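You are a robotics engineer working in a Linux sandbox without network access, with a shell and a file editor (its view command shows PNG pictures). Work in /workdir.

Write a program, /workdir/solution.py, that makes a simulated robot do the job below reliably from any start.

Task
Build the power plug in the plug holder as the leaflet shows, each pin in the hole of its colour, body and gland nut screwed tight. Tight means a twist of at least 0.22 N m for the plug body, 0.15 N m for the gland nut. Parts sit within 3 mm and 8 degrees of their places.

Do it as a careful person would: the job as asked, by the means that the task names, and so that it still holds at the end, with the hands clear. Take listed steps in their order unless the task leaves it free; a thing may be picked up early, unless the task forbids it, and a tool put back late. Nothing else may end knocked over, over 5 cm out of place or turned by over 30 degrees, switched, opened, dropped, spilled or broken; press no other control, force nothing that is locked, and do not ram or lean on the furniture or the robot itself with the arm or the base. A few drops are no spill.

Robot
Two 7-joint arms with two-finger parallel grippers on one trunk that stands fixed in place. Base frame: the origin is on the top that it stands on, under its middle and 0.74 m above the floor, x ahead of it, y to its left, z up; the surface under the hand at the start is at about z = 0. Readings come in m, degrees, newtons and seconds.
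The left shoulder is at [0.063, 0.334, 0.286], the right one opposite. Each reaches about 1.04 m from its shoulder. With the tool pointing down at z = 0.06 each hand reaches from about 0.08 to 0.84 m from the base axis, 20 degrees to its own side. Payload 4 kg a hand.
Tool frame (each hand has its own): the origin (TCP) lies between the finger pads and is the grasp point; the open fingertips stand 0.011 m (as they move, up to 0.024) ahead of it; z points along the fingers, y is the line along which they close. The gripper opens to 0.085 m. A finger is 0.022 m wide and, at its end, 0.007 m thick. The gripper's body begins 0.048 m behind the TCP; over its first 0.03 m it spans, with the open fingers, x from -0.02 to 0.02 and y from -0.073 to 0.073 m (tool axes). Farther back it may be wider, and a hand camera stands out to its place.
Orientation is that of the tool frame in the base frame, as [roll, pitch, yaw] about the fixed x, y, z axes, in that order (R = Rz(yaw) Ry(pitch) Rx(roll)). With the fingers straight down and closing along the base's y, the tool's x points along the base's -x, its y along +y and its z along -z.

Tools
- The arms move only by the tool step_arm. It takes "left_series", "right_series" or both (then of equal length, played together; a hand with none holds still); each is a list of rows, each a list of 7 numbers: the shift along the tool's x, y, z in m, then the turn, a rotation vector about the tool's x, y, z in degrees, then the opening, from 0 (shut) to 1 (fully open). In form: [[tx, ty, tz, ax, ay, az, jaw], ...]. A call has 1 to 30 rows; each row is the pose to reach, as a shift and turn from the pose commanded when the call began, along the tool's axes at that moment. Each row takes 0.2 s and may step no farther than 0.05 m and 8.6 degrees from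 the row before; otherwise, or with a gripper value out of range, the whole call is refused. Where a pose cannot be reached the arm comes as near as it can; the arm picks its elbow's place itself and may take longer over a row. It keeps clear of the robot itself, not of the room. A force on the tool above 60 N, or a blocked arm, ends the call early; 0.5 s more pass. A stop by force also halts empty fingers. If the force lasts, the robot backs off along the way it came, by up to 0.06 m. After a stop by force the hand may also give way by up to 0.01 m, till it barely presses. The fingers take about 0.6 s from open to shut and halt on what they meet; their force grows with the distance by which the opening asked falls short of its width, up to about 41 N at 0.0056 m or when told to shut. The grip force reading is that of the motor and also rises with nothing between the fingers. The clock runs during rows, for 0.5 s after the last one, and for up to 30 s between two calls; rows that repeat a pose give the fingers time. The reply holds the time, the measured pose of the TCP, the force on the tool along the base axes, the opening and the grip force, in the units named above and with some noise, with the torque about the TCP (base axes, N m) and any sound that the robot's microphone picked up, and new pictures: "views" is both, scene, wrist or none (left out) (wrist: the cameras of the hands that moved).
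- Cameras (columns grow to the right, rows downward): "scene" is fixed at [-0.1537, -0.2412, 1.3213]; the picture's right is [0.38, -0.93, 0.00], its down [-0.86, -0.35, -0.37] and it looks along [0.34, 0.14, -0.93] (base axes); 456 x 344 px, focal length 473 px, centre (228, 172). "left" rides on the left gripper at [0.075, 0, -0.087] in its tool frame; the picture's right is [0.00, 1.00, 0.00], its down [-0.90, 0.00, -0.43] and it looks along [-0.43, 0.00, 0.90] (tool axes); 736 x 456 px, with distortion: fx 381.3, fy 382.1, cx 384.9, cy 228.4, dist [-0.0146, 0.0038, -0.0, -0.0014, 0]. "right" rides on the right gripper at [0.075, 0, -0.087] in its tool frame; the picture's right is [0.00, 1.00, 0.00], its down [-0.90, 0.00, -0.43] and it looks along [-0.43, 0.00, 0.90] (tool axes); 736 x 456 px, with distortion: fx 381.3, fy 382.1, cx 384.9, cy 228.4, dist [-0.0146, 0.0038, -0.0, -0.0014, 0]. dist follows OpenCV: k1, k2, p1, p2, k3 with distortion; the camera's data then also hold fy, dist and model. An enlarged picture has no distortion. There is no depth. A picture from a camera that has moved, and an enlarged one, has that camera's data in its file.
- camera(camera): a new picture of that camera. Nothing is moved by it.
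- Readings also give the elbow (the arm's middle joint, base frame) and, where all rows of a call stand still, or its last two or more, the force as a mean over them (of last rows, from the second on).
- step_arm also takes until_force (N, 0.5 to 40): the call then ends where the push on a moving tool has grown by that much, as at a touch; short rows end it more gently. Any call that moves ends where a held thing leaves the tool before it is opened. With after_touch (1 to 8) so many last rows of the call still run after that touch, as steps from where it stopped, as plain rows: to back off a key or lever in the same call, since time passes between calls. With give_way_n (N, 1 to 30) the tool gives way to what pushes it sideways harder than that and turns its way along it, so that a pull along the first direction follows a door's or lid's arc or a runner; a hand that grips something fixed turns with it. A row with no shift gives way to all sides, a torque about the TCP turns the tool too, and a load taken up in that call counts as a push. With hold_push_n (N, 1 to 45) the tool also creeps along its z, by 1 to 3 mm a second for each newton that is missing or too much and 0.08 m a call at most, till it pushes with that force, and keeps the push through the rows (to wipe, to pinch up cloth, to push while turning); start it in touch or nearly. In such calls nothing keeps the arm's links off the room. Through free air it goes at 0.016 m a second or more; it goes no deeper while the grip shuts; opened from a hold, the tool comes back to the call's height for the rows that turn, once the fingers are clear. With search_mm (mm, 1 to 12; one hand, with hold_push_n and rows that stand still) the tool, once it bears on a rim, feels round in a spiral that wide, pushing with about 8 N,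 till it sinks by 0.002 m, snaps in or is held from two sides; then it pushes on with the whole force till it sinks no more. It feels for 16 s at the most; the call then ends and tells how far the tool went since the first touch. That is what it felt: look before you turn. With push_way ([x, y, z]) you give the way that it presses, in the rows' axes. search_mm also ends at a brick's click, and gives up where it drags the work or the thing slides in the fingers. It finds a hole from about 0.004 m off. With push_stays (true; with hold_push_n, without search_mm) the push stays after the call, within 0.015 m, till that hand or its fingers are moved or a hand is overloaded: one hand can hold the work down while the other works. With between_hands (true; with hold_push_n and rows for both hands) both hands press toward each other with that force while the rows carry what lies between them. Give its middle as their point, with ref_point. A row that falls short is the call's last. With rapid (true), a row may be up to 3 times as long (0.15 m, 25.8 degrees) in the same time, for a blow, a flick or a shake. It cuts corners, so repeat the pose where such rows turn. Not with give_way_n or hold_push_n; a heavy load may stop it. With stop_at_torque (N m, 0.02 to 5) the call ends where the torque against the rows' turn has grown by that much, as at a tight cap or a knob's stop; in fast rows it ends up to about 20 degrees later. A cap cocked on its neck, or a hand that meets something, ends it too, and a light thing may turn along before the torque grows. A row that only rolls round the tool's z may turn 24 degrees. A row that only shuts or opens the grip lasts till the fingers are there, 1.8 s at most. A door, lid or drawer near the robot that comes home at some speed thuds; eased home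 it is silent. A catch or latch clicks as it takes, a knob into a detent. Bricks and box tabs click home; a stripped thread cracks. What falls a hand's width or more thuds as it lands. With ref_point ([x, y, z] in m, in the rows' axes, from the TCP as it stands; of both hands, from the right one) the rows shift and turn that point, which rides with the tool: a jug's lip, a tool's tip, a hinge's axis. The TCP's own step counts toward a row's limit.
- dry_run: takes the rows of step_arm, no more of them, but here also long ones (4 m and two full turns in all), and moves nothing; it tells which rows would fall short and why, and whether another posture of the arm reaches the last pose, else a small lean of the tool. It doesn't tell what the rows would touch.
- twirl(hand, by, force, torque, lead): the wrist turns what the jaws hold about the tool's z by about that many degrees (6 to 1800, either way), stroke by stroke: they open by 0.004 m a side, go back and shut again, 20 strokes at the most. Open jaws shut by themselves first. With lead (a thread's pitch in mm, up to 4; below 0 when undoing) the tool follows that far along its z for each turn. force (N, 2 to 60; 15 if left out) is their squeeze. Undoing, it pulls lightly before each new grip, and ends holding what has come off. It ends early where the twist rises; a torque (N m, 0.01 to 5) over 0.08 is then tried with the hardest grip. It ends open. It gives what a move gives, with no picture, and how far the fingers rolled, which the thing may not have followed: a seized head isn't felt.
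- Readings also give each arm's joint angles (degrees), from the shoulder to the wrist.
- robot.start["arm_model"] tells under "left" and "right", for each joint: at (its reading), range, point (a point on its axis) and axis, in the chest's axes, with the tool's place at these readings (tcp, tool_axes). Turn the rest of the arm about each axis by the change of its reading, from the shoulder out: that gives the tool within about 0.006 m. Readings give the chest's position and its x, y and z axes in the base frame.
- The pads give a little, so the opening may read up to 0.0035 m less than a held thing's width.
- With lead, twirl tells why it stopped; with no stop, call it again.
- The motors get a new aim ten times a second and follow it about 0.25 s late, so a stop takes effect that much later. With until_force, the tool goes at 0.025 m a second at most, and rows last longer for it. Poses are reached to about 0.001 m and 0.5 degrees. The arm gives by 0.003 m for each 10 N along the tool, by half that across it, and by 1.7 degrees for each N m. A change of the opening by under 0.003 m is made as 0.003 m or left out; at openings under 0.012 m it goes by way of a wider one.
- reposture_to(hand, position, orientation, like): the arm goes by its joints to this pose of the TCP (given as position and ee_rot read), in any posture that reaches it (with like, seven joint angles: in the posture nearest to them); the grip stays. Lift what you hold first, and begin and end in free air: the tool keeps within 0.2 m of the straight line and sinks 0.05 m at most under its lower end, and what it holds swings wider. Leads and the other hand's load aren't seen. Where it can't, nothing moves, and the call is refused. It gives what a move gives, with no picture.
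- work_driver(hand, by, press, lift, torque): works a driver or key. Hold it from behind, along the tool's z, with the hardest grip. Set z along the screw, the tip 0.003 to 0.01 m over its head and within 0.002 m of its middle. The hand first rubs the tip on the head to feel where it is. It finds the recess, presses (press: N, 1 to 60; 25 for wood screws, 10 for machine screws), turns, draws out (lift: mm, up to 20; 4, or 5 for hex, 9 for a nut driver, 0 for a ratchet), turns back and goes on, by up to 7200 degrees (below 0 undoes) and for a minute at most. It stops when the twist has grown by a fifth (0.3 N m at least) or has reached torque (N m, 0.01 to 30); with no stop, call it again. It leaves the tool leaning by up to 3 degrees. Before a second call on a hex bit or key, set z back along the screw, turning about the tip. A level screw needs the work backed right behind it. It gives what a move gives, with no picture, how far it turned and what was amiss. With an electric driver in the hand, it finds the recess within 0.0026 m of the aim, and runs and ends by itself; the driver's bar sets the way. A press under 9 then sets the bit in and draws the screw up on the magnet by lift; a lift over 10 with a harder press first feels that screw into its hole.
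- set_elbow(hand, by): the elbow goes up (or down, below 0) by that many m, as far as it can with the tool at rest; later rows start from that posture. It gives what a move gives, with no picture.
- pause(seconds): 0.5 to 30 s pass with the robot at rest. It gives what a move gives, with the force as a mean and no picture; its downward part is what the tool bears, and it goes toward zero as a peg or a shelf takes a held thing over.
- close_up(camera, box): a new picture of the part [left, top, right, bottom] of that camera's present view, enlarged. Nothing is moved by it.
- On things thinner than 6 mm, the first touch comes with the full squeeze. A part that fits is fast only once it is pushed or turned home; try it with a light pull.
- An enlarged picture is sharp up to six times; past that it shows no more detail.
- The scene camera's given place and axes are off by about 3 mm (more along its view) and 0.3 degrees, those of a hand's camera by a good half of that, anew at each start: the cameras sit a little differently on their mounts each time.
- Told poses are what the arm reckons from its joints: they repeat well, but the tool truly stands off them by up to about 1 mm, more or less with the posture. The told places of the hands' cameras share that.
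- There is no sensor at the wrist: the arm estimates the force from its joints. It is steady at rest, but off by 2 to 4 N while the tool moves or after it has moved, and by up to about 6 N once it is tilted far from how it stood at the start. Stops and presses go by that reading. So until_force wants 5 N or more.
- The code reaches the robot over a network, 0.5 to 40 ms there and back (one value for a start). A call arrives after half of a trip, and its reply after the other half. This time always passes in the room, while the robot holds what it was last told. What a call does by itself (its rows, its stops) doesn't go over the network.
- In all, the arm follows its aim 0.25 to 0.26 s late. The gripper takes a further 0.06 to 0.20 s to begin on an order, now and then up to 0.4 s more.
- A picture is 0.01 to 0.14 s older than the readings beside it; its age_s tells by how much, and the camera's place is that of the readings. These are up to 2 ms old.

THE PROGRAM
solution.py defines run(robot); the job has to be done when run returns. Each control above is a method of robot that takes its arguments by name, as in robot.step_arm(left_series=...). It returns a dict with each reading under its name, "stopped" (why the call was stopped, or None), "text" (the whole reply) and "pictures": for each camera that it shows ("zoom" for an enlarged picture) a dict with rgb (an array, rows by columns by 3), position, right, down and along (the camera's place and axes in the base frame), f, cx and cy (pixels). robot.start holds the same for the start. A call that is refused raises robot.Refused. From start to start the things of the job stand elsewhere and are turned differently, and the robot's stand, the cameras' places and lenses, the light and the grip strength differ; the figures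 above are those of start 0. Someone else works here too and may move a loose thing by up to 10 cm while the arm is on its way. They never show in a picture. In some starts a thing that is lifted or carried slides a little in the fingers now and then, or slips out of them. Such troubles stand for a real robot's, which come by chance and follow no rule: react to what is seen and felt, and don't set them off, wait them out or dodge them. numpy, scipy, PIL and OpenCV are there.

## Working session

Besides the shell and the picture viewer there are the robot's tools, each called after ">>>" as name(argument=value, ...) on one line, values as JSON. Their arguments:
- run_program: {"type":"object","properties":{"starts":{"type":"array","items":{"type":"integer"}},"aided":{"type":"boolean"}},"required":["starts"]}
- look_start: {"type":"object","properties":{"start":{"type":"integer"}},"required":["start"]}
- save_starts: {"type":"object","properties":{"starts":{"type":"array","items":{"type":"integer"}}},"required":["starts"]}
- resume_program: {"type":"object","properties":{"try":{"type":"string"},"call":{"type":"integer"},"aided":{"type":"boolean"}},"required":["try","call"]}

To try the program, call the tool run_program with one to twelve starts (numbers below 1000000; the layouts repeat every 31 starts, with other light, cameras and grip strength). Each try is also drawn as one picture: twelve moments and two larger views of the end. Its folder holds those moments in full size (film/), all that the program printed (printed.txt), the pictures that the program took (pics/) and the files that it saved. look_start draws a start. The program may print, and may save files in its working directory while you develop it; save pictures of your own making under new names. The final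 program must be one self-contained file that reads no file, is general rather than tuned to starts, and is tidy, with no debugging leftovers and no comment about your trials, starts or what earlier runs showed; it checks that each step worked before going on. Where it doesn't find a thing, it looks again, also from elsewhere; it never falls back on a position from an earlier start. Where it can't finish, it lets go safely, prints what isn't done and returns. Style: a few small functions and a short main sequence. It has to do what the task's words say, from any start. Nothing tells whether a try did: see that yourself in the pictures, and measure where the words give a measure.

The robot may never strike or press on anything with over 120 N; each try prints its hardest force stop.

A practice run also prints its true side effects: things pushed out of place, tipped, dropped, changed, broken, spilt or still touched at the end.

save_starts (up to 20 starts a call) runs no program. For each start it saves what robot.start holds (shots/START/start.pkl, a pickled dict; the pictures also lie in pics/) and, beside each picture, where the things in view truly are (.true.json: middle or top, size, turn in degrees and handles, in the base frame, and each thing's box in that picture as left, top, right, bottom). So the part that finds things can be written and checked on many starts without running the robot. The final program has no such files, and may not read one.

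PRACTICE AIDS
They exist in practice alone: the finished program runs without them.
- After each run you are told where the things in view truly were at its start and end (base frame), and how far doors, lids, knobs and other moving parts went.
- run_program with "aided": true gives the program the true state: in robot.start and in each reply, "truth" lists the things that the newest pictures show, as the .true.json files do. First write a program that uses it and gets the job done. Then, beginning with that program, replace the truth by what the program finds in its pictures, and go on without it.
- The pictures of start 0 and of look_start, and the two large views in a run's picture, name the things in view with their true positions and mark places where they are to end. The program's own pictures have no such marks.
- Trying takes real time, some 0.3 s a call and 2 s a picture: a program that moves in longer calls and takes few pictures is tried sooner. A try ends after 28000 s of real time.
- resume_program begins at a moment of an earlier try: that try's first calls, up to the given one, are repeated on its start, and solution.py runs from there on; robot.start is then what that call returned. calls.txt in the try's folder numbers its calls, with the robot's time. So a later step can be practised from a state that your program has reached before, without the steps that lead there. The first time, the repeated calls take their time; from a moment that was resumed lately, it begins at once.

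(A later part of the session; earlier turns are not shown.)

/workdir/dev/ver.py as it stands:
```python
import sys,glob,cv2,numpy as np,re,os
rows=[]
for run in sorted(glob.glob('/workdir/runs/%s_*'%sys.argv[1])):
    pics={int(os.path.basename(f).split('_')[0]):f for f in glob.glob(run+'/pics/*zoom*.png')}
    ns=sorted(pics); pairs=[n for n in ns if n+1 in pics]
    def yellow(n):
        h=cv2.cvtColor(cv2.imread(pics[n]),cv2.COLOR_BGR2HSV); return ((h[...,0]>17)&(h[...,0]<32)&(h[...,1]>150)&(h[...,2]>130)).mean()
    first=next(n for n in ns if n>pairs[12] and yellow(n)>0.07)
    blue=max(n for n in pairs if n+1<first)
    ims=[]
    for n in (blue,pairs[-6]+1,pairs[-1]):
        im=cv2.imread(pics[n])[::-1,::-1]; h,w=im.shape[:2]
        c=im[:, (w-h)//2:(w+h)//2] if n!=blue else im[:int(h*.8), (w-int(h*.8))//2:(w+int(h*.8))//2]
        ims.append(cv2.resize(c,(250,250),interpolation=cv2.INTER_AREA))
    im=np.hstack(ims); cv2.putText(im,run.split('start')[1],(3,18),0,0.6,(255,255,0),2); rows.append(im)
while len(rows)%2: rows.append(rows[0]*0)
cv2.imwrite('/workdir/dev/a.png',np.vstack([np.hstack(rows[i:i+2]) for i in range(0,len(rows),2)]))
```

>>> run_program(starts=[1024,1025,1026,1027,1028,1029,1030,1031,1032,1033,1034,1035])

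```text
start 1024: the program ran to its end; ended at 974 s after 530 calls; force stops 0; side effects: none; picture: runs/087_start1024/film.png
truly, at the start (base frame, m): plug shell middle [0.341, 0.408, 0.032], turned -13.0 degrees; contact carrier middle [0.139, 0.053, 0.015], turned -118.0 degrees; green contact pin middle [0.23, -0.298, 0.049], turned -90.0 degrees; brown contact pin middle [0.23, -0.184, 0.048], turned -90.0 degrees; black contact pin middle [0.23, -0.336, 0.048], turned -90.0 degrees; grey contact pin middle [0.23, -0.222, 0.048], turned -90.0 degrees; blue contact pin middle [0.23, -0.26, 0.048], turned -90.0 degrees; pin retainer middle [0.338, 0.178, 0.006], turned -110.0 degrees; sealing ring middle [0.313, -0.092, 0.004], turned 0.0 degrees; clamping cage middle [0.356, 0.082, 0.012], turned 69.0 degrees; cable grommet middle [0.312, -0.187, 0.013], turned 127.0 degrees; plug body middle [0.248, 0.261, 0.03], turned 84.0 degrees; gland nut middle [0.147, -0.215, 0.017], turned 94.0 degrees; leaflet middle [0.571, 0.008, 0.133], turned -73.0 degrees; parts carton middle [0.605, -0.39, 0.075], turned -92.0 degrees; parts carton middle [0.605, 0.41, 0.075], turned -87.0 degrees
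truly, at the end (base frame, m): plug shell middle [0.238, 0.075, 0.042], turned -91.0 degrees; contact carrier middle [0.239, 0.074, 0.069], turned -92.0 degrees; green contact pin middle [0.225, 0.074, 0.062], turned -94.0 degrees; brown contact pin middle [0.235, 0.06, 0.063], turned -92.0 degrees; black contact pin middle [0.252, 0.065, 0.063], turned -63.0 degrees; grey contact pin middle [0.253, 0.082, 0.063], turned -175.0 degrees; blue contact pin middle [0.236, 0.088, 0.063], turned -78.0 degrees; pin retainer middle [0.24, 0.074, 0.092], turned -92.0 degrees; sealing ring middle [0.24, 0.074, 0.061], turned 56.0 degrees; clamping cage middle [0.24, 0.075, 0.141], turned 117.0 degrees; cable grommet middle [0.24, 0.075, 0.149], turned 135.0 degrees; plug body middle [0.24, 0.075, 0.104], turned 34.0 degrees; gland nut middle [0.24, 0.075, 0.15], turned -82.0 degrees
Trying again: the grey pin slipped out of the fingers.

start 1025: the program ran to its end; ended at 915 s after 485 calls; force stops 0; side effects: none; picture: runs/087_start1025/film.png
truly, at the start (base frame, m): plug shell middle [0.249, 0.016, 0.032], turned -4.0 degrees; contact carrier middle [0.184, 0.487, 0.015], turned -26.0 degrees; pin retainer middle [0.361, 0.124, 0.006], turned 26.0 degrees; sealing ring middle [0.384, 0.225, 0.004], turned -89.0 degrees; cable grommet middle [0.172, -0.263, 0.013], turned -119.0 degrees; plug body middle [0.432, 0.351, 0.03], turned -79.0 degrees; gland nut middle [0.124, 0.045, 0.017], turned 103.0 degrees; leaflet middle [0.582, 0.054, 0.133], turned -76.0 degrees; parts carton middle [0.605, -0.34, 0.075], turned -92.0 degrees
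truly, at the end (base frame, m): plug shell middle [0.238, 0.125, 0.042], turned -91.0 degrees; contact carrier middle [0.238, 0.125, 0.069], turned -90.0 degrees; pin retainer middle [0.239, 0.125, 0.092], turned 54.0 degrees; sealing ring middle [0.239, 0.125, 0.061], turned -93.0 degrees; cable grommet middle [0.24, 0.125, 0.149], turned -82.0 degrees; plug body middle [0.24, 0.125, 0.104], turned 34.0 degrees; gland nut middle [0.24, 0.125, 0.15], turned -7.0 degrees

start 1026: the program ran to its end; ended at 961 s after 517 calls; force stops 0; side effects: none; picture: runs/087_start1026/film.png
truly, at the start (base frame, m): plug shell middle [0.251, 0.223, 0.032], turned -50.0 degrees; contact carrier middle [0.157, 0.333, 0.015], turned -112.0 degrees; green contact pin middle [0.28, -0.298, 0.049], turned -90.0 degrees; brown contact pin middle [0.28, -0.184, 0.048], turned -90.0 degrees; black contact pin middle [0.28, -0.336, 0.048], turned -90.0 degrees; grey contact pin middle [0.28, -0.222, 0.048], turned -90.0 degrees; blue contact pin middle [0.28, -0.26, 0.048], turned -90.0 degrees; pin retainer middle [0.426, 0.318, 0.006], turned -40.0 degrees; sealing ring middle [0.367, -0.114, 0.004], turned -168.0 degrees; clamping cage middle [0.442, -0.298, 0.012], turned -3.0 degrees; cable grommet middle [0.331, -0.364, 0.013], turned -4.0 degrees; plug body middle [0.451, 0.018, 0.03], turned -27.0 degrees; gland nut middle [0.197, -0.314, 0.017], turned 58.0 degrees; leaflet middle [0.646, -0.008, 0.133], turned -98.0 degrees; parts carton middle [0.655, -0.39, 0.075], turned -92.0 degrees
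truly, at the end (base frame, m): plug shell middle [0.288, 0.075, 0.042], turned -90.0 degrees; contact carrier middle [0.288, 0.074, 0.069], turned -89.0 degrees; pin retainer middle [0.289, 0.074, 0.092], turned -89.0 degrees; sealing ring middle [0.289, 0.075, 0.061], turned 175.0 degrees; cable grommet middle [0.29, 0.075, 0.149], turned 51.0 degrees; plug body middle [0.29, 0.075, 0.104], turned 23.0 degrees; gland nut middle [0.29, 0.075, 0.15], turned -112.0 degrees

start 1027: the program ran to its end; ended at 925 s after 502 calls; force stops 0; side effects: none; picture: runs/087_start1027/film.png
truly, at the start (base frame, m): plug shell middle [0.205, 0.136, 0.032], turned -136.0 degrees; contact carrier middle [0.332, 0.267, 0.015], turned 47.0 degrees; green contact pin middle [0.23, -0.148, 0.049], turned -90.0 degrees; pin retainer middle [0.292, 0.533, 0.006], turned -12.0 degrees; sealing ring middle [0.064, 0.2, 0.004], turned 56.0 degrees; clamping cage middle [0.363, 0.126, 0.012], turned 116.0 degrees; cable grommet middle [0.07, -0.124, 0.013], turned -74.0 degrees; plug body middle [0.174, 0.356, 0.03], turned 158.0 degrees; gland nut middle [0.351, -0.171, 0.017], turned -167.0 degrees; parts carton middle [0.605, -0.24, 0.075], turned -92.0 degrees; leaflet middle [0.581, 0.175, 0.133], turned -82.0 degrees
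truly, at the end (base frame, m): plug shell middle [0.238, 0.225, 0.042], turned -91.0 degrees; contact carrier middle [0.238, 0.226, 0.069], turned -91.0 degrees; pin retainer middle [0.239, 0.226, 0.092], turned -90.0 degrees; sealing ring middle [0.24, 0.226, 0.061], turned 68.0 degrees; clamping cage middle [0.24, 0.225, 0.141], turned 99.0 degrees; cable grommet middle [0.24, 0.225, 0.149], turned 24.0 degrees; plug body middle [0.24, 0.225, 0.104], turned -44.0 degrees; gland nut middle [0.24, 0.225, 0.15], turned 32.0 degrees

start 1028: the program ran to its end; ended at 895 s after 481 calls; force stops 0; side effects: none; picture: runs/087_start1028/film.png
truly, at the start (base frame, m): plug shell middle [0.337, 0.11, 0.032], turned -84.0 degrees; contact carrier middle [0.119, 0.186, 0.015], turned -142.0 degrees; green contact pin middle [0.23, -0.148, 0.049], turned -90.0 degrees; brown contact pin middle [0.23, -0.034, 0.048], turned -90.0 degrees; black contact pin middle [0.23, -0.186, 0.048], turned -90.0 degrees; grey contact pin middle [0.23, -0.072, 0.048], turned -90.0 degrees; blue contact pin middle [0.23, -0.11, 0.048], turned -90.0 degrees; pin retainer middle [0.257, 0.364, 0.006], turned 71.0 degrees; sealing ring middle [0.171, 0.037, 0.004], turned 132.0 degrees; clamping cage middle [0.369, 0.01, 0.012], turned 111.0 degrees; cable grommet middle [0.02, -0.176, 0.013], turned 1.0 degrees; plug body middle [0.354, 0.432, 0.03], turned -68.0 degrees; gland nut middle [0.305, -0.223, 0.017], turned -136.0 degrees; parts carton middle [0.605, -0.24, 0.075], turned -92.0 degrees; leaflet middle [0.602, 0.18, 0.133], turned -94.0 degrees
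truly, at the end (base frame, m): plug shell middle [0.238, 0.225, 0.042], turned -91.0 degrees; contact carrier middle [0.238, 0.225, 0.069], turned -91.0 degrees; pin retainer middle [0.24, 0.226, 0.092], turned 125.0 degrees; sealing ring middle [0.24, 0.225, 0.061], turned 121.0 degrees; cable grommet middle [0.24, 0.225, 0.149], turned 56.0 degrees; plug body middle [0.24, 0.225, 0.104], turned 46.0 degrees; gland nut middle [0.24, 0.225, 0.15], turned 64.0 degrees

start 1029: the program ran to its end; ended at 1170 s after 574 calls; force stops 0; side effects: none; picture: runs/087_start1029/film.png
truly, at the start (base frame, m): plug shell middle [0.295, 0.23, 0.032], turned -79.0 degrees; contact carrier middle [0.013, 0.179, 0.015], turned -38.0 degrees; green contact pin middle [0.13, -0.148, 0.049], turned -90.0 degrees; brown contact pin middle [0.13, -0.034, 0.048], turned -90.0 degrees; black contact pin middle [0.13, -0.186, 0.048], turned -90.0 degrees; grey contact pin middle [0.13, -0.072, 0.048], turned -90.0 degrees; pin retainer middle [0.309, 0.335, 0.006], turned 76.0 degrees; clamping cage middle [0.154, 0.102, 0.012], turned 144.0 degrees; cable grommet middle [-0.007, -0.104, 0.013], turned 51.0 degrees; plug body middle [0.279, 0.493, 0.03], turned -133.0 degrees; gland nut middle [0.191, -0.013, 0.017], turned -152.0 degrees; parts carton middle [0.505, 0.56, 0.075], turned -87.0 degrees; leaflet middle [0.507, 0.154, 0.133], turned -86.0 degrees; parts carton middle [0.505, -0.24, 0.075], turned -92.0 degrees
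truly, at the end (base frame, m): plug shell middle [0.139, 0.225, 0.042], turned -90.0 degrees; sealing ring middle [0.141, 0.225, 0.061], turned 85.0 degrees; clamping cage middle [0.141, 0.225, 0.141], turned 122.0 degrees; cable grommet middle [0.141, 0.225, 0.149], turned 134.0 degrees; plug body middle [0.14, 0.225, 0.104], turned -95.0 degrees; gland nut middle [0.14, 0.225, 0.15], turned 63.0 degrees
Trying again: the nut slipped out of the fingers.

start 1030: the program ran to its end; ended at 999 s after 544 calls; force stops 0; side effects: none; picture: runs/087_start1030/film.png
truly, at the start (base frame, m): plug shell middle [0.411, 0.252, 0.032], turned 55.0 degrees; contact carrier middle [0.146, 0.183, 0.015], turned -16.0 degrees; green contact pin middle [0.23, -0.148, 0.049], turned -90.0 degrees; black contact pin middle [0.23, -0.186, 0.048], turned -90.0 degrees; pin retainer middle [0.251, 0.447, 0.006], turned -20.0 degrees; sealing ring middle [0.172, 0.079, 0.004], turned 157.0 degrees; clamping cage middle [0.346, 0.108, 0.012], turned -167.0 degrees; cable grommet middle [0.335, -0.244, 0.013], turned -21.0 degrees; plug body middle [0.06, 0.504, 0.03], turned -76.0 degrees; gland nut middle [0.414, 0.01, 0.017], turned 118.0 degrees; parts carton middle [0.605, -0.24, 0.075], turned -92.0 degrees; leaflet middle [0.6, 0.169, 0.133], turned -92.0 degrees
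truly, at the end (base frame, m): plug shell middle [0.238, 0.225, 0.042], turned -92.0 degrees; contact carrier middle [0.239, 0.225, 0.069], turned -92.0 degrees; green contact pin middle [0.225, 0.226, 0.062], turned -62.0 degrees; brown contact pin middle [0.235, 0.211, 0.063], turned -78.0 degrees; black contact pin middle [0.252, 0.216, 0.063], turned -46.0 degrees; grey contact pin middle [0.252, 0.234, 0.063], turned -60.0 degrees; blue contact pin middle [0.236, 0.239, 0.063], turned -48.0 degrees; pin retainer middle [0.24, 0.225, 0.092], turned -20.0 degrees; sealing ring middle [0.24, 0.225, 0.061], turned 130.0 degrees; clamping cage middle [0.24, 0.225, 0.141], turned -146.0 degrees; cable grommet middle [0.24, 0.226, 0.149], turned 56.0 degrees; plug body middle [0.24, 0.225, 0.104], turned -97.0 degrees; gland nut middle [0.24, 0.225, 0.15], turned -72.0 degrees
Trying again: the retainer slipped out of the fingers.

start 1031: the program ran to its end; ended at 967 s after 505 calls; force stops 0; side effects: none; picture: runs/087_start1031/film.png
truly, at the start (base frame, m): plug shell middle [0.337, 0.472, 0.032], turned 172.0 degrees; contact carrier middle [0.392, 0.179, 0.015], turned -88.0 degrees; green contact pin middle [0.23, -0.248, 0.049], turned -90.0 degrees; black contact pin middle [0.23, -0.286, 0.048], turned -90.0 degrees; sealing ring middle [0.165, 0.199, 0.004], turned 162.0 degrees; clamping cage middle [0.236, -0.023, 0.012], turned 94.0 degrees; cable grommet middle [0.347, -0.315, 0.013], turned -68.0 degrees; plug body middle [0.302, 0.298, 0.03], turned 18.0 degrees; gland nut middle [0.087, 0.064, 0.017], turned 26.0 degrees; leaflet middle [0.61, 0.067, 0.133], turned -85.0 degrees; parts carton middle [0.605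, 0.46, 0.075], turned -87.0 degrees; parts carton middle [0.605, -0.34, 0.075], turned -92.0 degrees
truly, at the end (base frame, m): plug shell middle [0.239, 0.125, 0.042], turned -92.0 degrees; contact carrier middle [0.239, 0.125, 0.069], turned -91.0 degrees; brown contact pin middle [0.235, 0.111, 0.063], turned -105.0 degrees; black contact pin middle [0.252, 0.116, 0.063], turned -92.0 degrees; grey contact pin middle [0.252, 0.134, 0.063], turned -60.0 degrees; pin retainer middle [0.24, 0.125, 0.092], turned -19.0 degrees; sealing ring middle [0.24, 0.125, 0.061], turned -157.0 degrees; clamping cage middle [0.24, 0.125, 0.141], turned 119.0 degrees; cable grommet middle [0.24, 0.125, 0.149], turned -47.0 degrees; plug body middle [0.24, 0.125, 0.104], turned 37.0 degrees; gland nut middle [0.24, 0.125, 0.15], turned 125.0 degrees

start 1032: the program ran to its end; ended at 978 s after 517 calls; force stops 0; side effects: none; picture: runs/087_start1032/film.png
truly, at the start (base frame, m): plug shell middle [0.101, 0.206, 0.032], turned -98.0 degrees; contact carrier middle [0.142, 0.398, 0.015], turned -127.0 degrees; green contact pin middle [0.23, -0.148, 0.049], turned -90.0 degrees; pin retainer middle [0.372, 0.205, 0.006], turned 71.0 degrees; clamping cage middle [0.327, 0.042, 0.012], turned -105.0 degrees; cable grommet middle [0.152, 0.087, 0.013], turned -63.0 degrees; plug body middle [0.263, 0.45, 0.03], turned -144.0 degrees; gland nut middle [0.16, -0.246, 0.017], turned 66.0 degrees; leaflet middle [0.557, 0.176, 0.133], turned -87.0 degrees; parts carton middle [0.605, -0.24, 0.075], turned -92.0 degrees
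truly, at the end (base frame, m): plug shell middle [0.238, 0.225, 0.042], turned -92.0 degrees; contact carrier middle [0.238, 0.224, 0.069], turned -92.0 degrees; pin retainer middle [0.239, 0.225, 0.092], turned 52.0 degrees; sealing ring middle [0.24, 0.224, 0.061], turned -71.0 degrees; cable grommet middle [0.24, 0.225, 0.149], turned -56.0 degrees; plug body middle [0.24, 0.225, 0.104], turned -111.0 degrees; gland nut middle [0.24, 0.225, 0.15], turned -101.0 degrees

start 1033: the program ran to its end; ended at 961 s after 510 calls; force stops 0; side effects: none; picture: runs/087_start1033/film.png
truly, at the start (base frame, m): plug shell middle [0.204, 0.021, 0.032], turned 53.0 degrees; contact carrier middle [0.348, 0.214, 0.015], turned -56.0 degrees; green contact pin middle [0.18, -0.248, 0.049], turned -90.0 degrees; pin retainer middle [0.178, 0.237, 0.006], turned 55.0 degrees; sealing ring middle [0.177, 0.509, 0.004], turned -27.0 degrees; clamping cage middle [0.106, 0.047, 0.012], turned 18.0 degrees; cable grommet middle [0.103, -0.061, 0.013], turned -130.0 degrees; plug body middle [0.31, 0.054, 0.03], turned -104.0 degrees; gland nut middle [0.348, -0.172, 0.017], turned 86.0 degrees; parts carton middle [0.555, -0.34, 0.075], turned -92.0 degrees; leaflet middle [0.513, 0.076, 0.133], turned -90.0 degrees
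truly, at the end (base frame, m): plug shell middle [0.188, 0.125, 0.042], turned -91.0 degrees; contact carrier middle [0.189, 0.125, 0.069], turned -92.0 degrees; pin retainer middle [0.19, 0.125, 0.092], turned 51.0 degrees; sealing ring middle [0.19, 0.125, 0.061], turned -98.0 degrees; cable grommet middle [0.19, 0.125, 0.149], turned -112.0 degrees; plug body middle [0.19, 0.125, 0.104], turned -30.0 degrees; gland nut middle [0.19, 0.125, 0.15], turned -66.0 degrees

start 1034: the program ran to its end; ended at 998 s after 532 calls; force stops 0; side effects: none; picture: runs/087_start1034/film.png
truly, at the start (base frame, m): plug shell middle [0.318, 0.188, 0.032], turned 169.0 degrees; contact carrier middle [0.148, 0.269, 0.015], turned -93.0 degrees; green contact pin middle [0.18, -0.198, 0.049], turned -90.0 degrees; black contact pin middle [0.18, -0.236, 0.048], turned -90.0 degrees; sealing ring middle [0.278, 0.07, 0.004], turned -124.0 degrees; clamping cage middle [0.072, -0.048, 0.012], turned -136.0 degrees; cable grommet middle [0.183, 0.078, 0.013], turned 34.0 degrees; plug body middle [0.265, 0.479, 0.03], turned 24.0 degrees; gland nut middle [0.053, 0.12, 0.017], turned -89.0 degrees; leaflet middle [0.554, 0.132, 0.133], turned -92.0 degrees; parts carton middle [0.555, -0.29, 0.075], turned -92.0 degrees; parts carton middle [0.555, 0.51, 0.075], turned -87.0 degrees
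truly, at the end (base frame, m): plug shell middle [0.188, 0.175, 0.042], turned -91.0 degrees; contact carrier middle [0.188, 0.175, 0.069], turned -93.0 degrees; pin retainer middle [0.189, 0.175, 0.092], turned -165.0 degrees; sealing ring middle [0.19, 0.176, 0.061], turned -128.0 degrees; cable grommet middle [0.191, 0.175, 0.149], turned 89.0 degrees; plug body middle [0.19, 0.175, 0.104], turned 34.0 degrees; gland nut middle [0.19, 0.175, 0.15], turned 33.0 degrees
Trying again: the blue pin slipped out of the fingers.

start 1035: the program ran to its end; ended at 1128 s after 590 calls; force stops 0; side effects: none; picture: runs/087_start1035/film.png
truly, at the start (base frame, m): plug shell middle [0.186, -0.158, 0.032], turned 103.0 degrees; contact carrier middle [0.076, 0.097, 0.015], turned -140.0 degrees; green contact pin middle [0.18, -0.398, 0.049], turned -90.0 degrees; brown contact pin middle [0.18, -0.284, 0.048], turned -90.0 degrees; black contact pin middle [0.18, -0.436, 0.048], turned -90.0 degrees; grey contact pin middle [0.18, -0.322, 0.048], turned -90.0 degrees; blue contact pin middle [0.18, -0.36, 0.048], turned -90.0 degrees; pin retainer middle [0.243, 0.148, 0.006], turned -125.0 degrees; sealing ring middle [0.39, 0.218, 0.004], turned -1.0 degrees; clamping cage middle [0.27, -0.515, 0.012], turned 171.0 degrees; cable grommet middle [0.078, -0.096, 0.013], turned -97.0 degrees; plug body middle [0.324, 0.046, 0.03], turned 155.0 degrees; gland nut middle [0.268, -0.168, 0.017], turned -10.0 degrees; leaflet middle [0.537, -0.102, 0.133], turned -105.0 degrees; parts carton middle [0.555, -0.49, 0.075], turned -92.0 degrees
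truly, at the end (base frame, m): plug shell middle [0.188, -0.025, 0.042], turned -91.0 degrees; contact carrier middle [0.188, -0.025, 0.069], turned -92.0 degrees; green contact pin middle [0.174, -0.024, 0.062], turned -121.0 degrees; brown contact pin middle [0.184, -0.039, 0.063], turned -108.0 degrees; black contact pin middle [0.201, -0.034, 0.063], turned 1.0 degrees; grey contact pin middle [0.202, -0.017, 0.063], turned -93.0 degrees; blue contact pin middle [0.185, -0.011, 0.063], turned -74.0 degrees; pin retainer middle [0.189, -0.025, 0.092], turned -164.0 degrees; sealing ring middle [0.189, -0.024, 0.061], turned -6.0 degrees; cable grommet middle [0.189, -0.025, 0.149], turned -49.0 degrees; plug body middle [0.19, -0.025, 0.104], turned -93.0 degrees; gland nut middle [0.19, -0.025, 0.15], turned 132.0 degrees
Trying again: the black pin slipped out of the fingers.
Trying again: the body slipped out of the fingers.
```

```bash
cd /workdir; python3 dev/ver.py 087
```

```text
(no output)
```

View /workdir/dev/a.png

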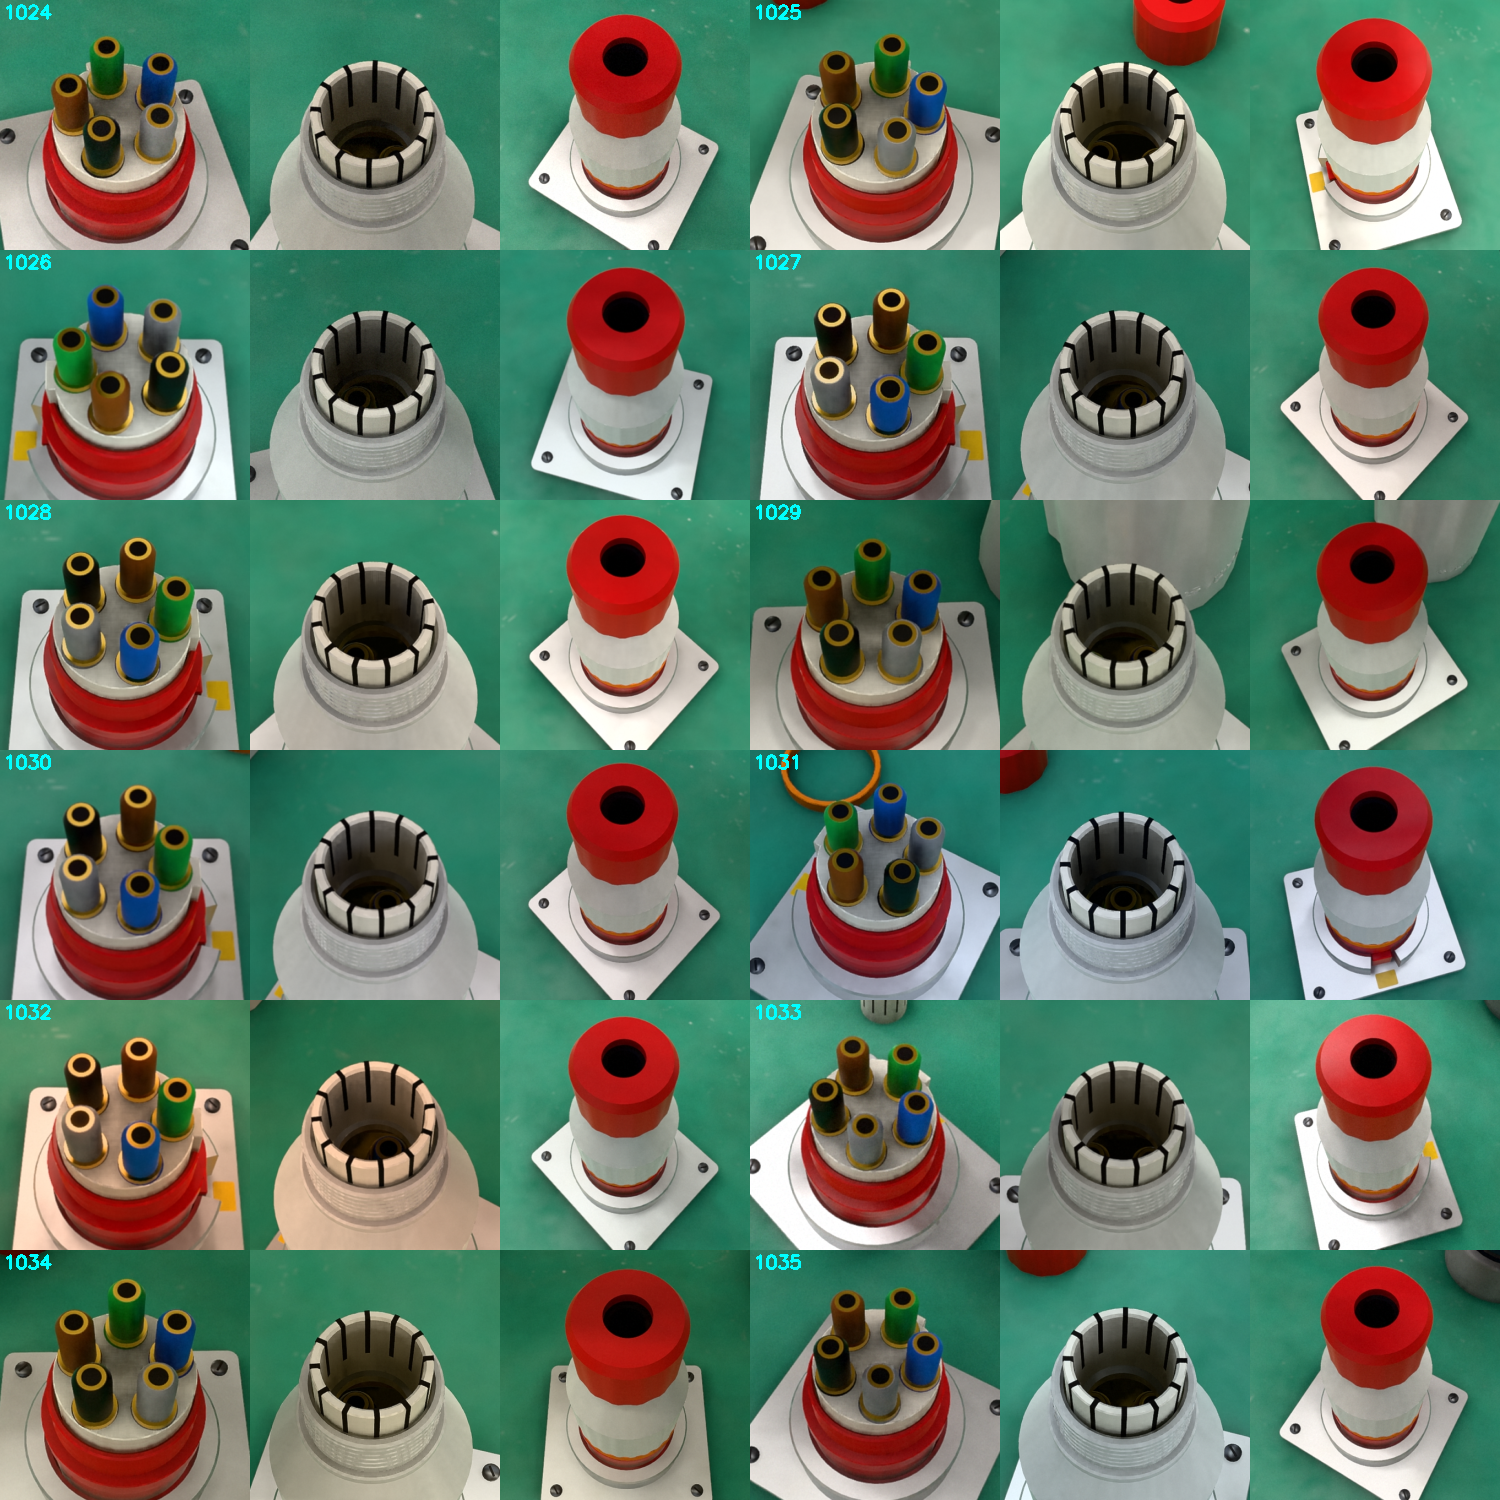

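```bash
cd /workdir; cmp solution.py dev/final_a.py && cmp solution.py runs/087_start1035/solution.py && echo same; grep -h "twirl STOP" runs/07[236]_start*/log.txt | grep -i "torque" | cut -c1-300 | head -6; echo; grep -h "twirl STOP" runs/07[236]_start*/log.txt | sed 's/.*STOP //; s/\[.*//; s/[0-9.]\+/N/g' | sort | uniq -c; cat runs/08[567]_*/printed.txt | sort | uniq -c; grep -l . runs/08[567]_*/printed.txt | wc -l
```

```text
same
 954.8 #523    twirl STOP the twist at the wrist rose to the torque asked for [-0.6 -2.3  0.6] z 0.1085 ['fingers rolled: 41.0', 'strokes: 2']
1244.7 #666    twirl STOP the twist at the wrist rose to the torque asked for [-0.4  0.8 -0.3] z 0.1669 ['fingers rolled: 11.0', 'strokes: 2']
 996.6 #511    twirl STOP the twist at the wrist rose to the torque asked for [-1.2 -0.3 -1.4] z 0.109 ['fingers rolled: 42.0', 'strokes: 2']
1278.1 #637    twirl STOP the twist at the wrist rose to the torque asked for [-0.7  1.1 -2. ] z 0.1678 ['fingers rolled: 11.0', 'strokes: 2']
 951.8 #519    twirl STOP the twist at the wrist rose to the torque asked for [-0.7  0.9  0.3] z 0.1092 ['fingers rolled: 42.0', 'strokes: 2']
1215.8 #644    twirl STOP the twist at the wrist rose to the torque asked for [ 0.2 -1.3 -0.9] z 0.1671 ['fingers rolled: 11.0', 'strokes: 2']

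    389  
     36 the twist at the wrist rose to the torque asked for 
      1 Trying again: the black pin slipped out of the fingers.
      2 Trying again: the blue pin slipped out of the fingers.
      3 Trying again: the body slipped out of the fingers.
      2 Trying again: the carrier slipped out of the fingers.
      1 Trying again: the green pin slipped out of the fingers.
      1 Trying again: the grey pin slipped out of the fingers.
      1 Trying again: the grommet slipped out of the fingers.
      1 Trying again: the nut slipped out of the fingers.
      1 Trying again: the retainer slipped out of the fingers.
      1 Trying again: the ring slipped out of the fingers.
11
```

```bash
cd /workdir && cmp solution.py runs/087_start1035/solution.py && echo same_as_last_run; for d in runs/08[567]_start*; do cmp -s solution.py $d/solution.py || echo "DIFFERS $d"; done; ls -d runs/08[567]_start* | wc -l; grep -il "not done" runs/08[567]_start*/printed.txt | wc -l; python3 -m py_compile solution.py && echo compiles; grep -nE "open\(|truth|pickle|np\.load|imwrite|\.save\(" solution.py | head; wc -l solution.py; tail -40 solution.py
```

```text
same_as_last_run
36
0
compiles
1755 solution.py
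                if hand:
                    self.put(hand, part)
                elif part.pose is None:
                    self.find_again(part)
                elif part.on_plug:
                    if self.finish(part):
                        return self.stack.append(part)
                elif part.verified:
                    self.pick(part)
                else:
                    self.inspect(part)
            except Trouble as trouble:
                if troubles.count(str(trouble)) > 5:
                    raise
                troubles.append(str(trouble))
                print(f"Trying again: {trouble}.")
        raise Trouble(f"the {part.name} could not be built in")

    def withdraw(self):
        """Put down what is still held, in a good place or else just below, and draw the arms back."""
        for hand, step in itertools.product(self.hands, (self.set_down, self.lay, None)):
            try:
                if not step:
                    hand.park()
                elif hand.held:
                    step(hand, hand.held)
            except Trouble as trouble:
                print(f"While the {hand.side} hand withdrew: {trouble}.")


def run(robot):
    job = Job(robot)
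    try:
        job.survey()
        for part in job.parts:
            job.build_in(part)
    except Exception as trouble:  # whatever it was, the hands must still let go
        missing = ", ".join(part.name for part in job.parts if part not in job.stack)
        print(f"Not done: {missing}, because {trouble}.")
    job.withdraw()
```

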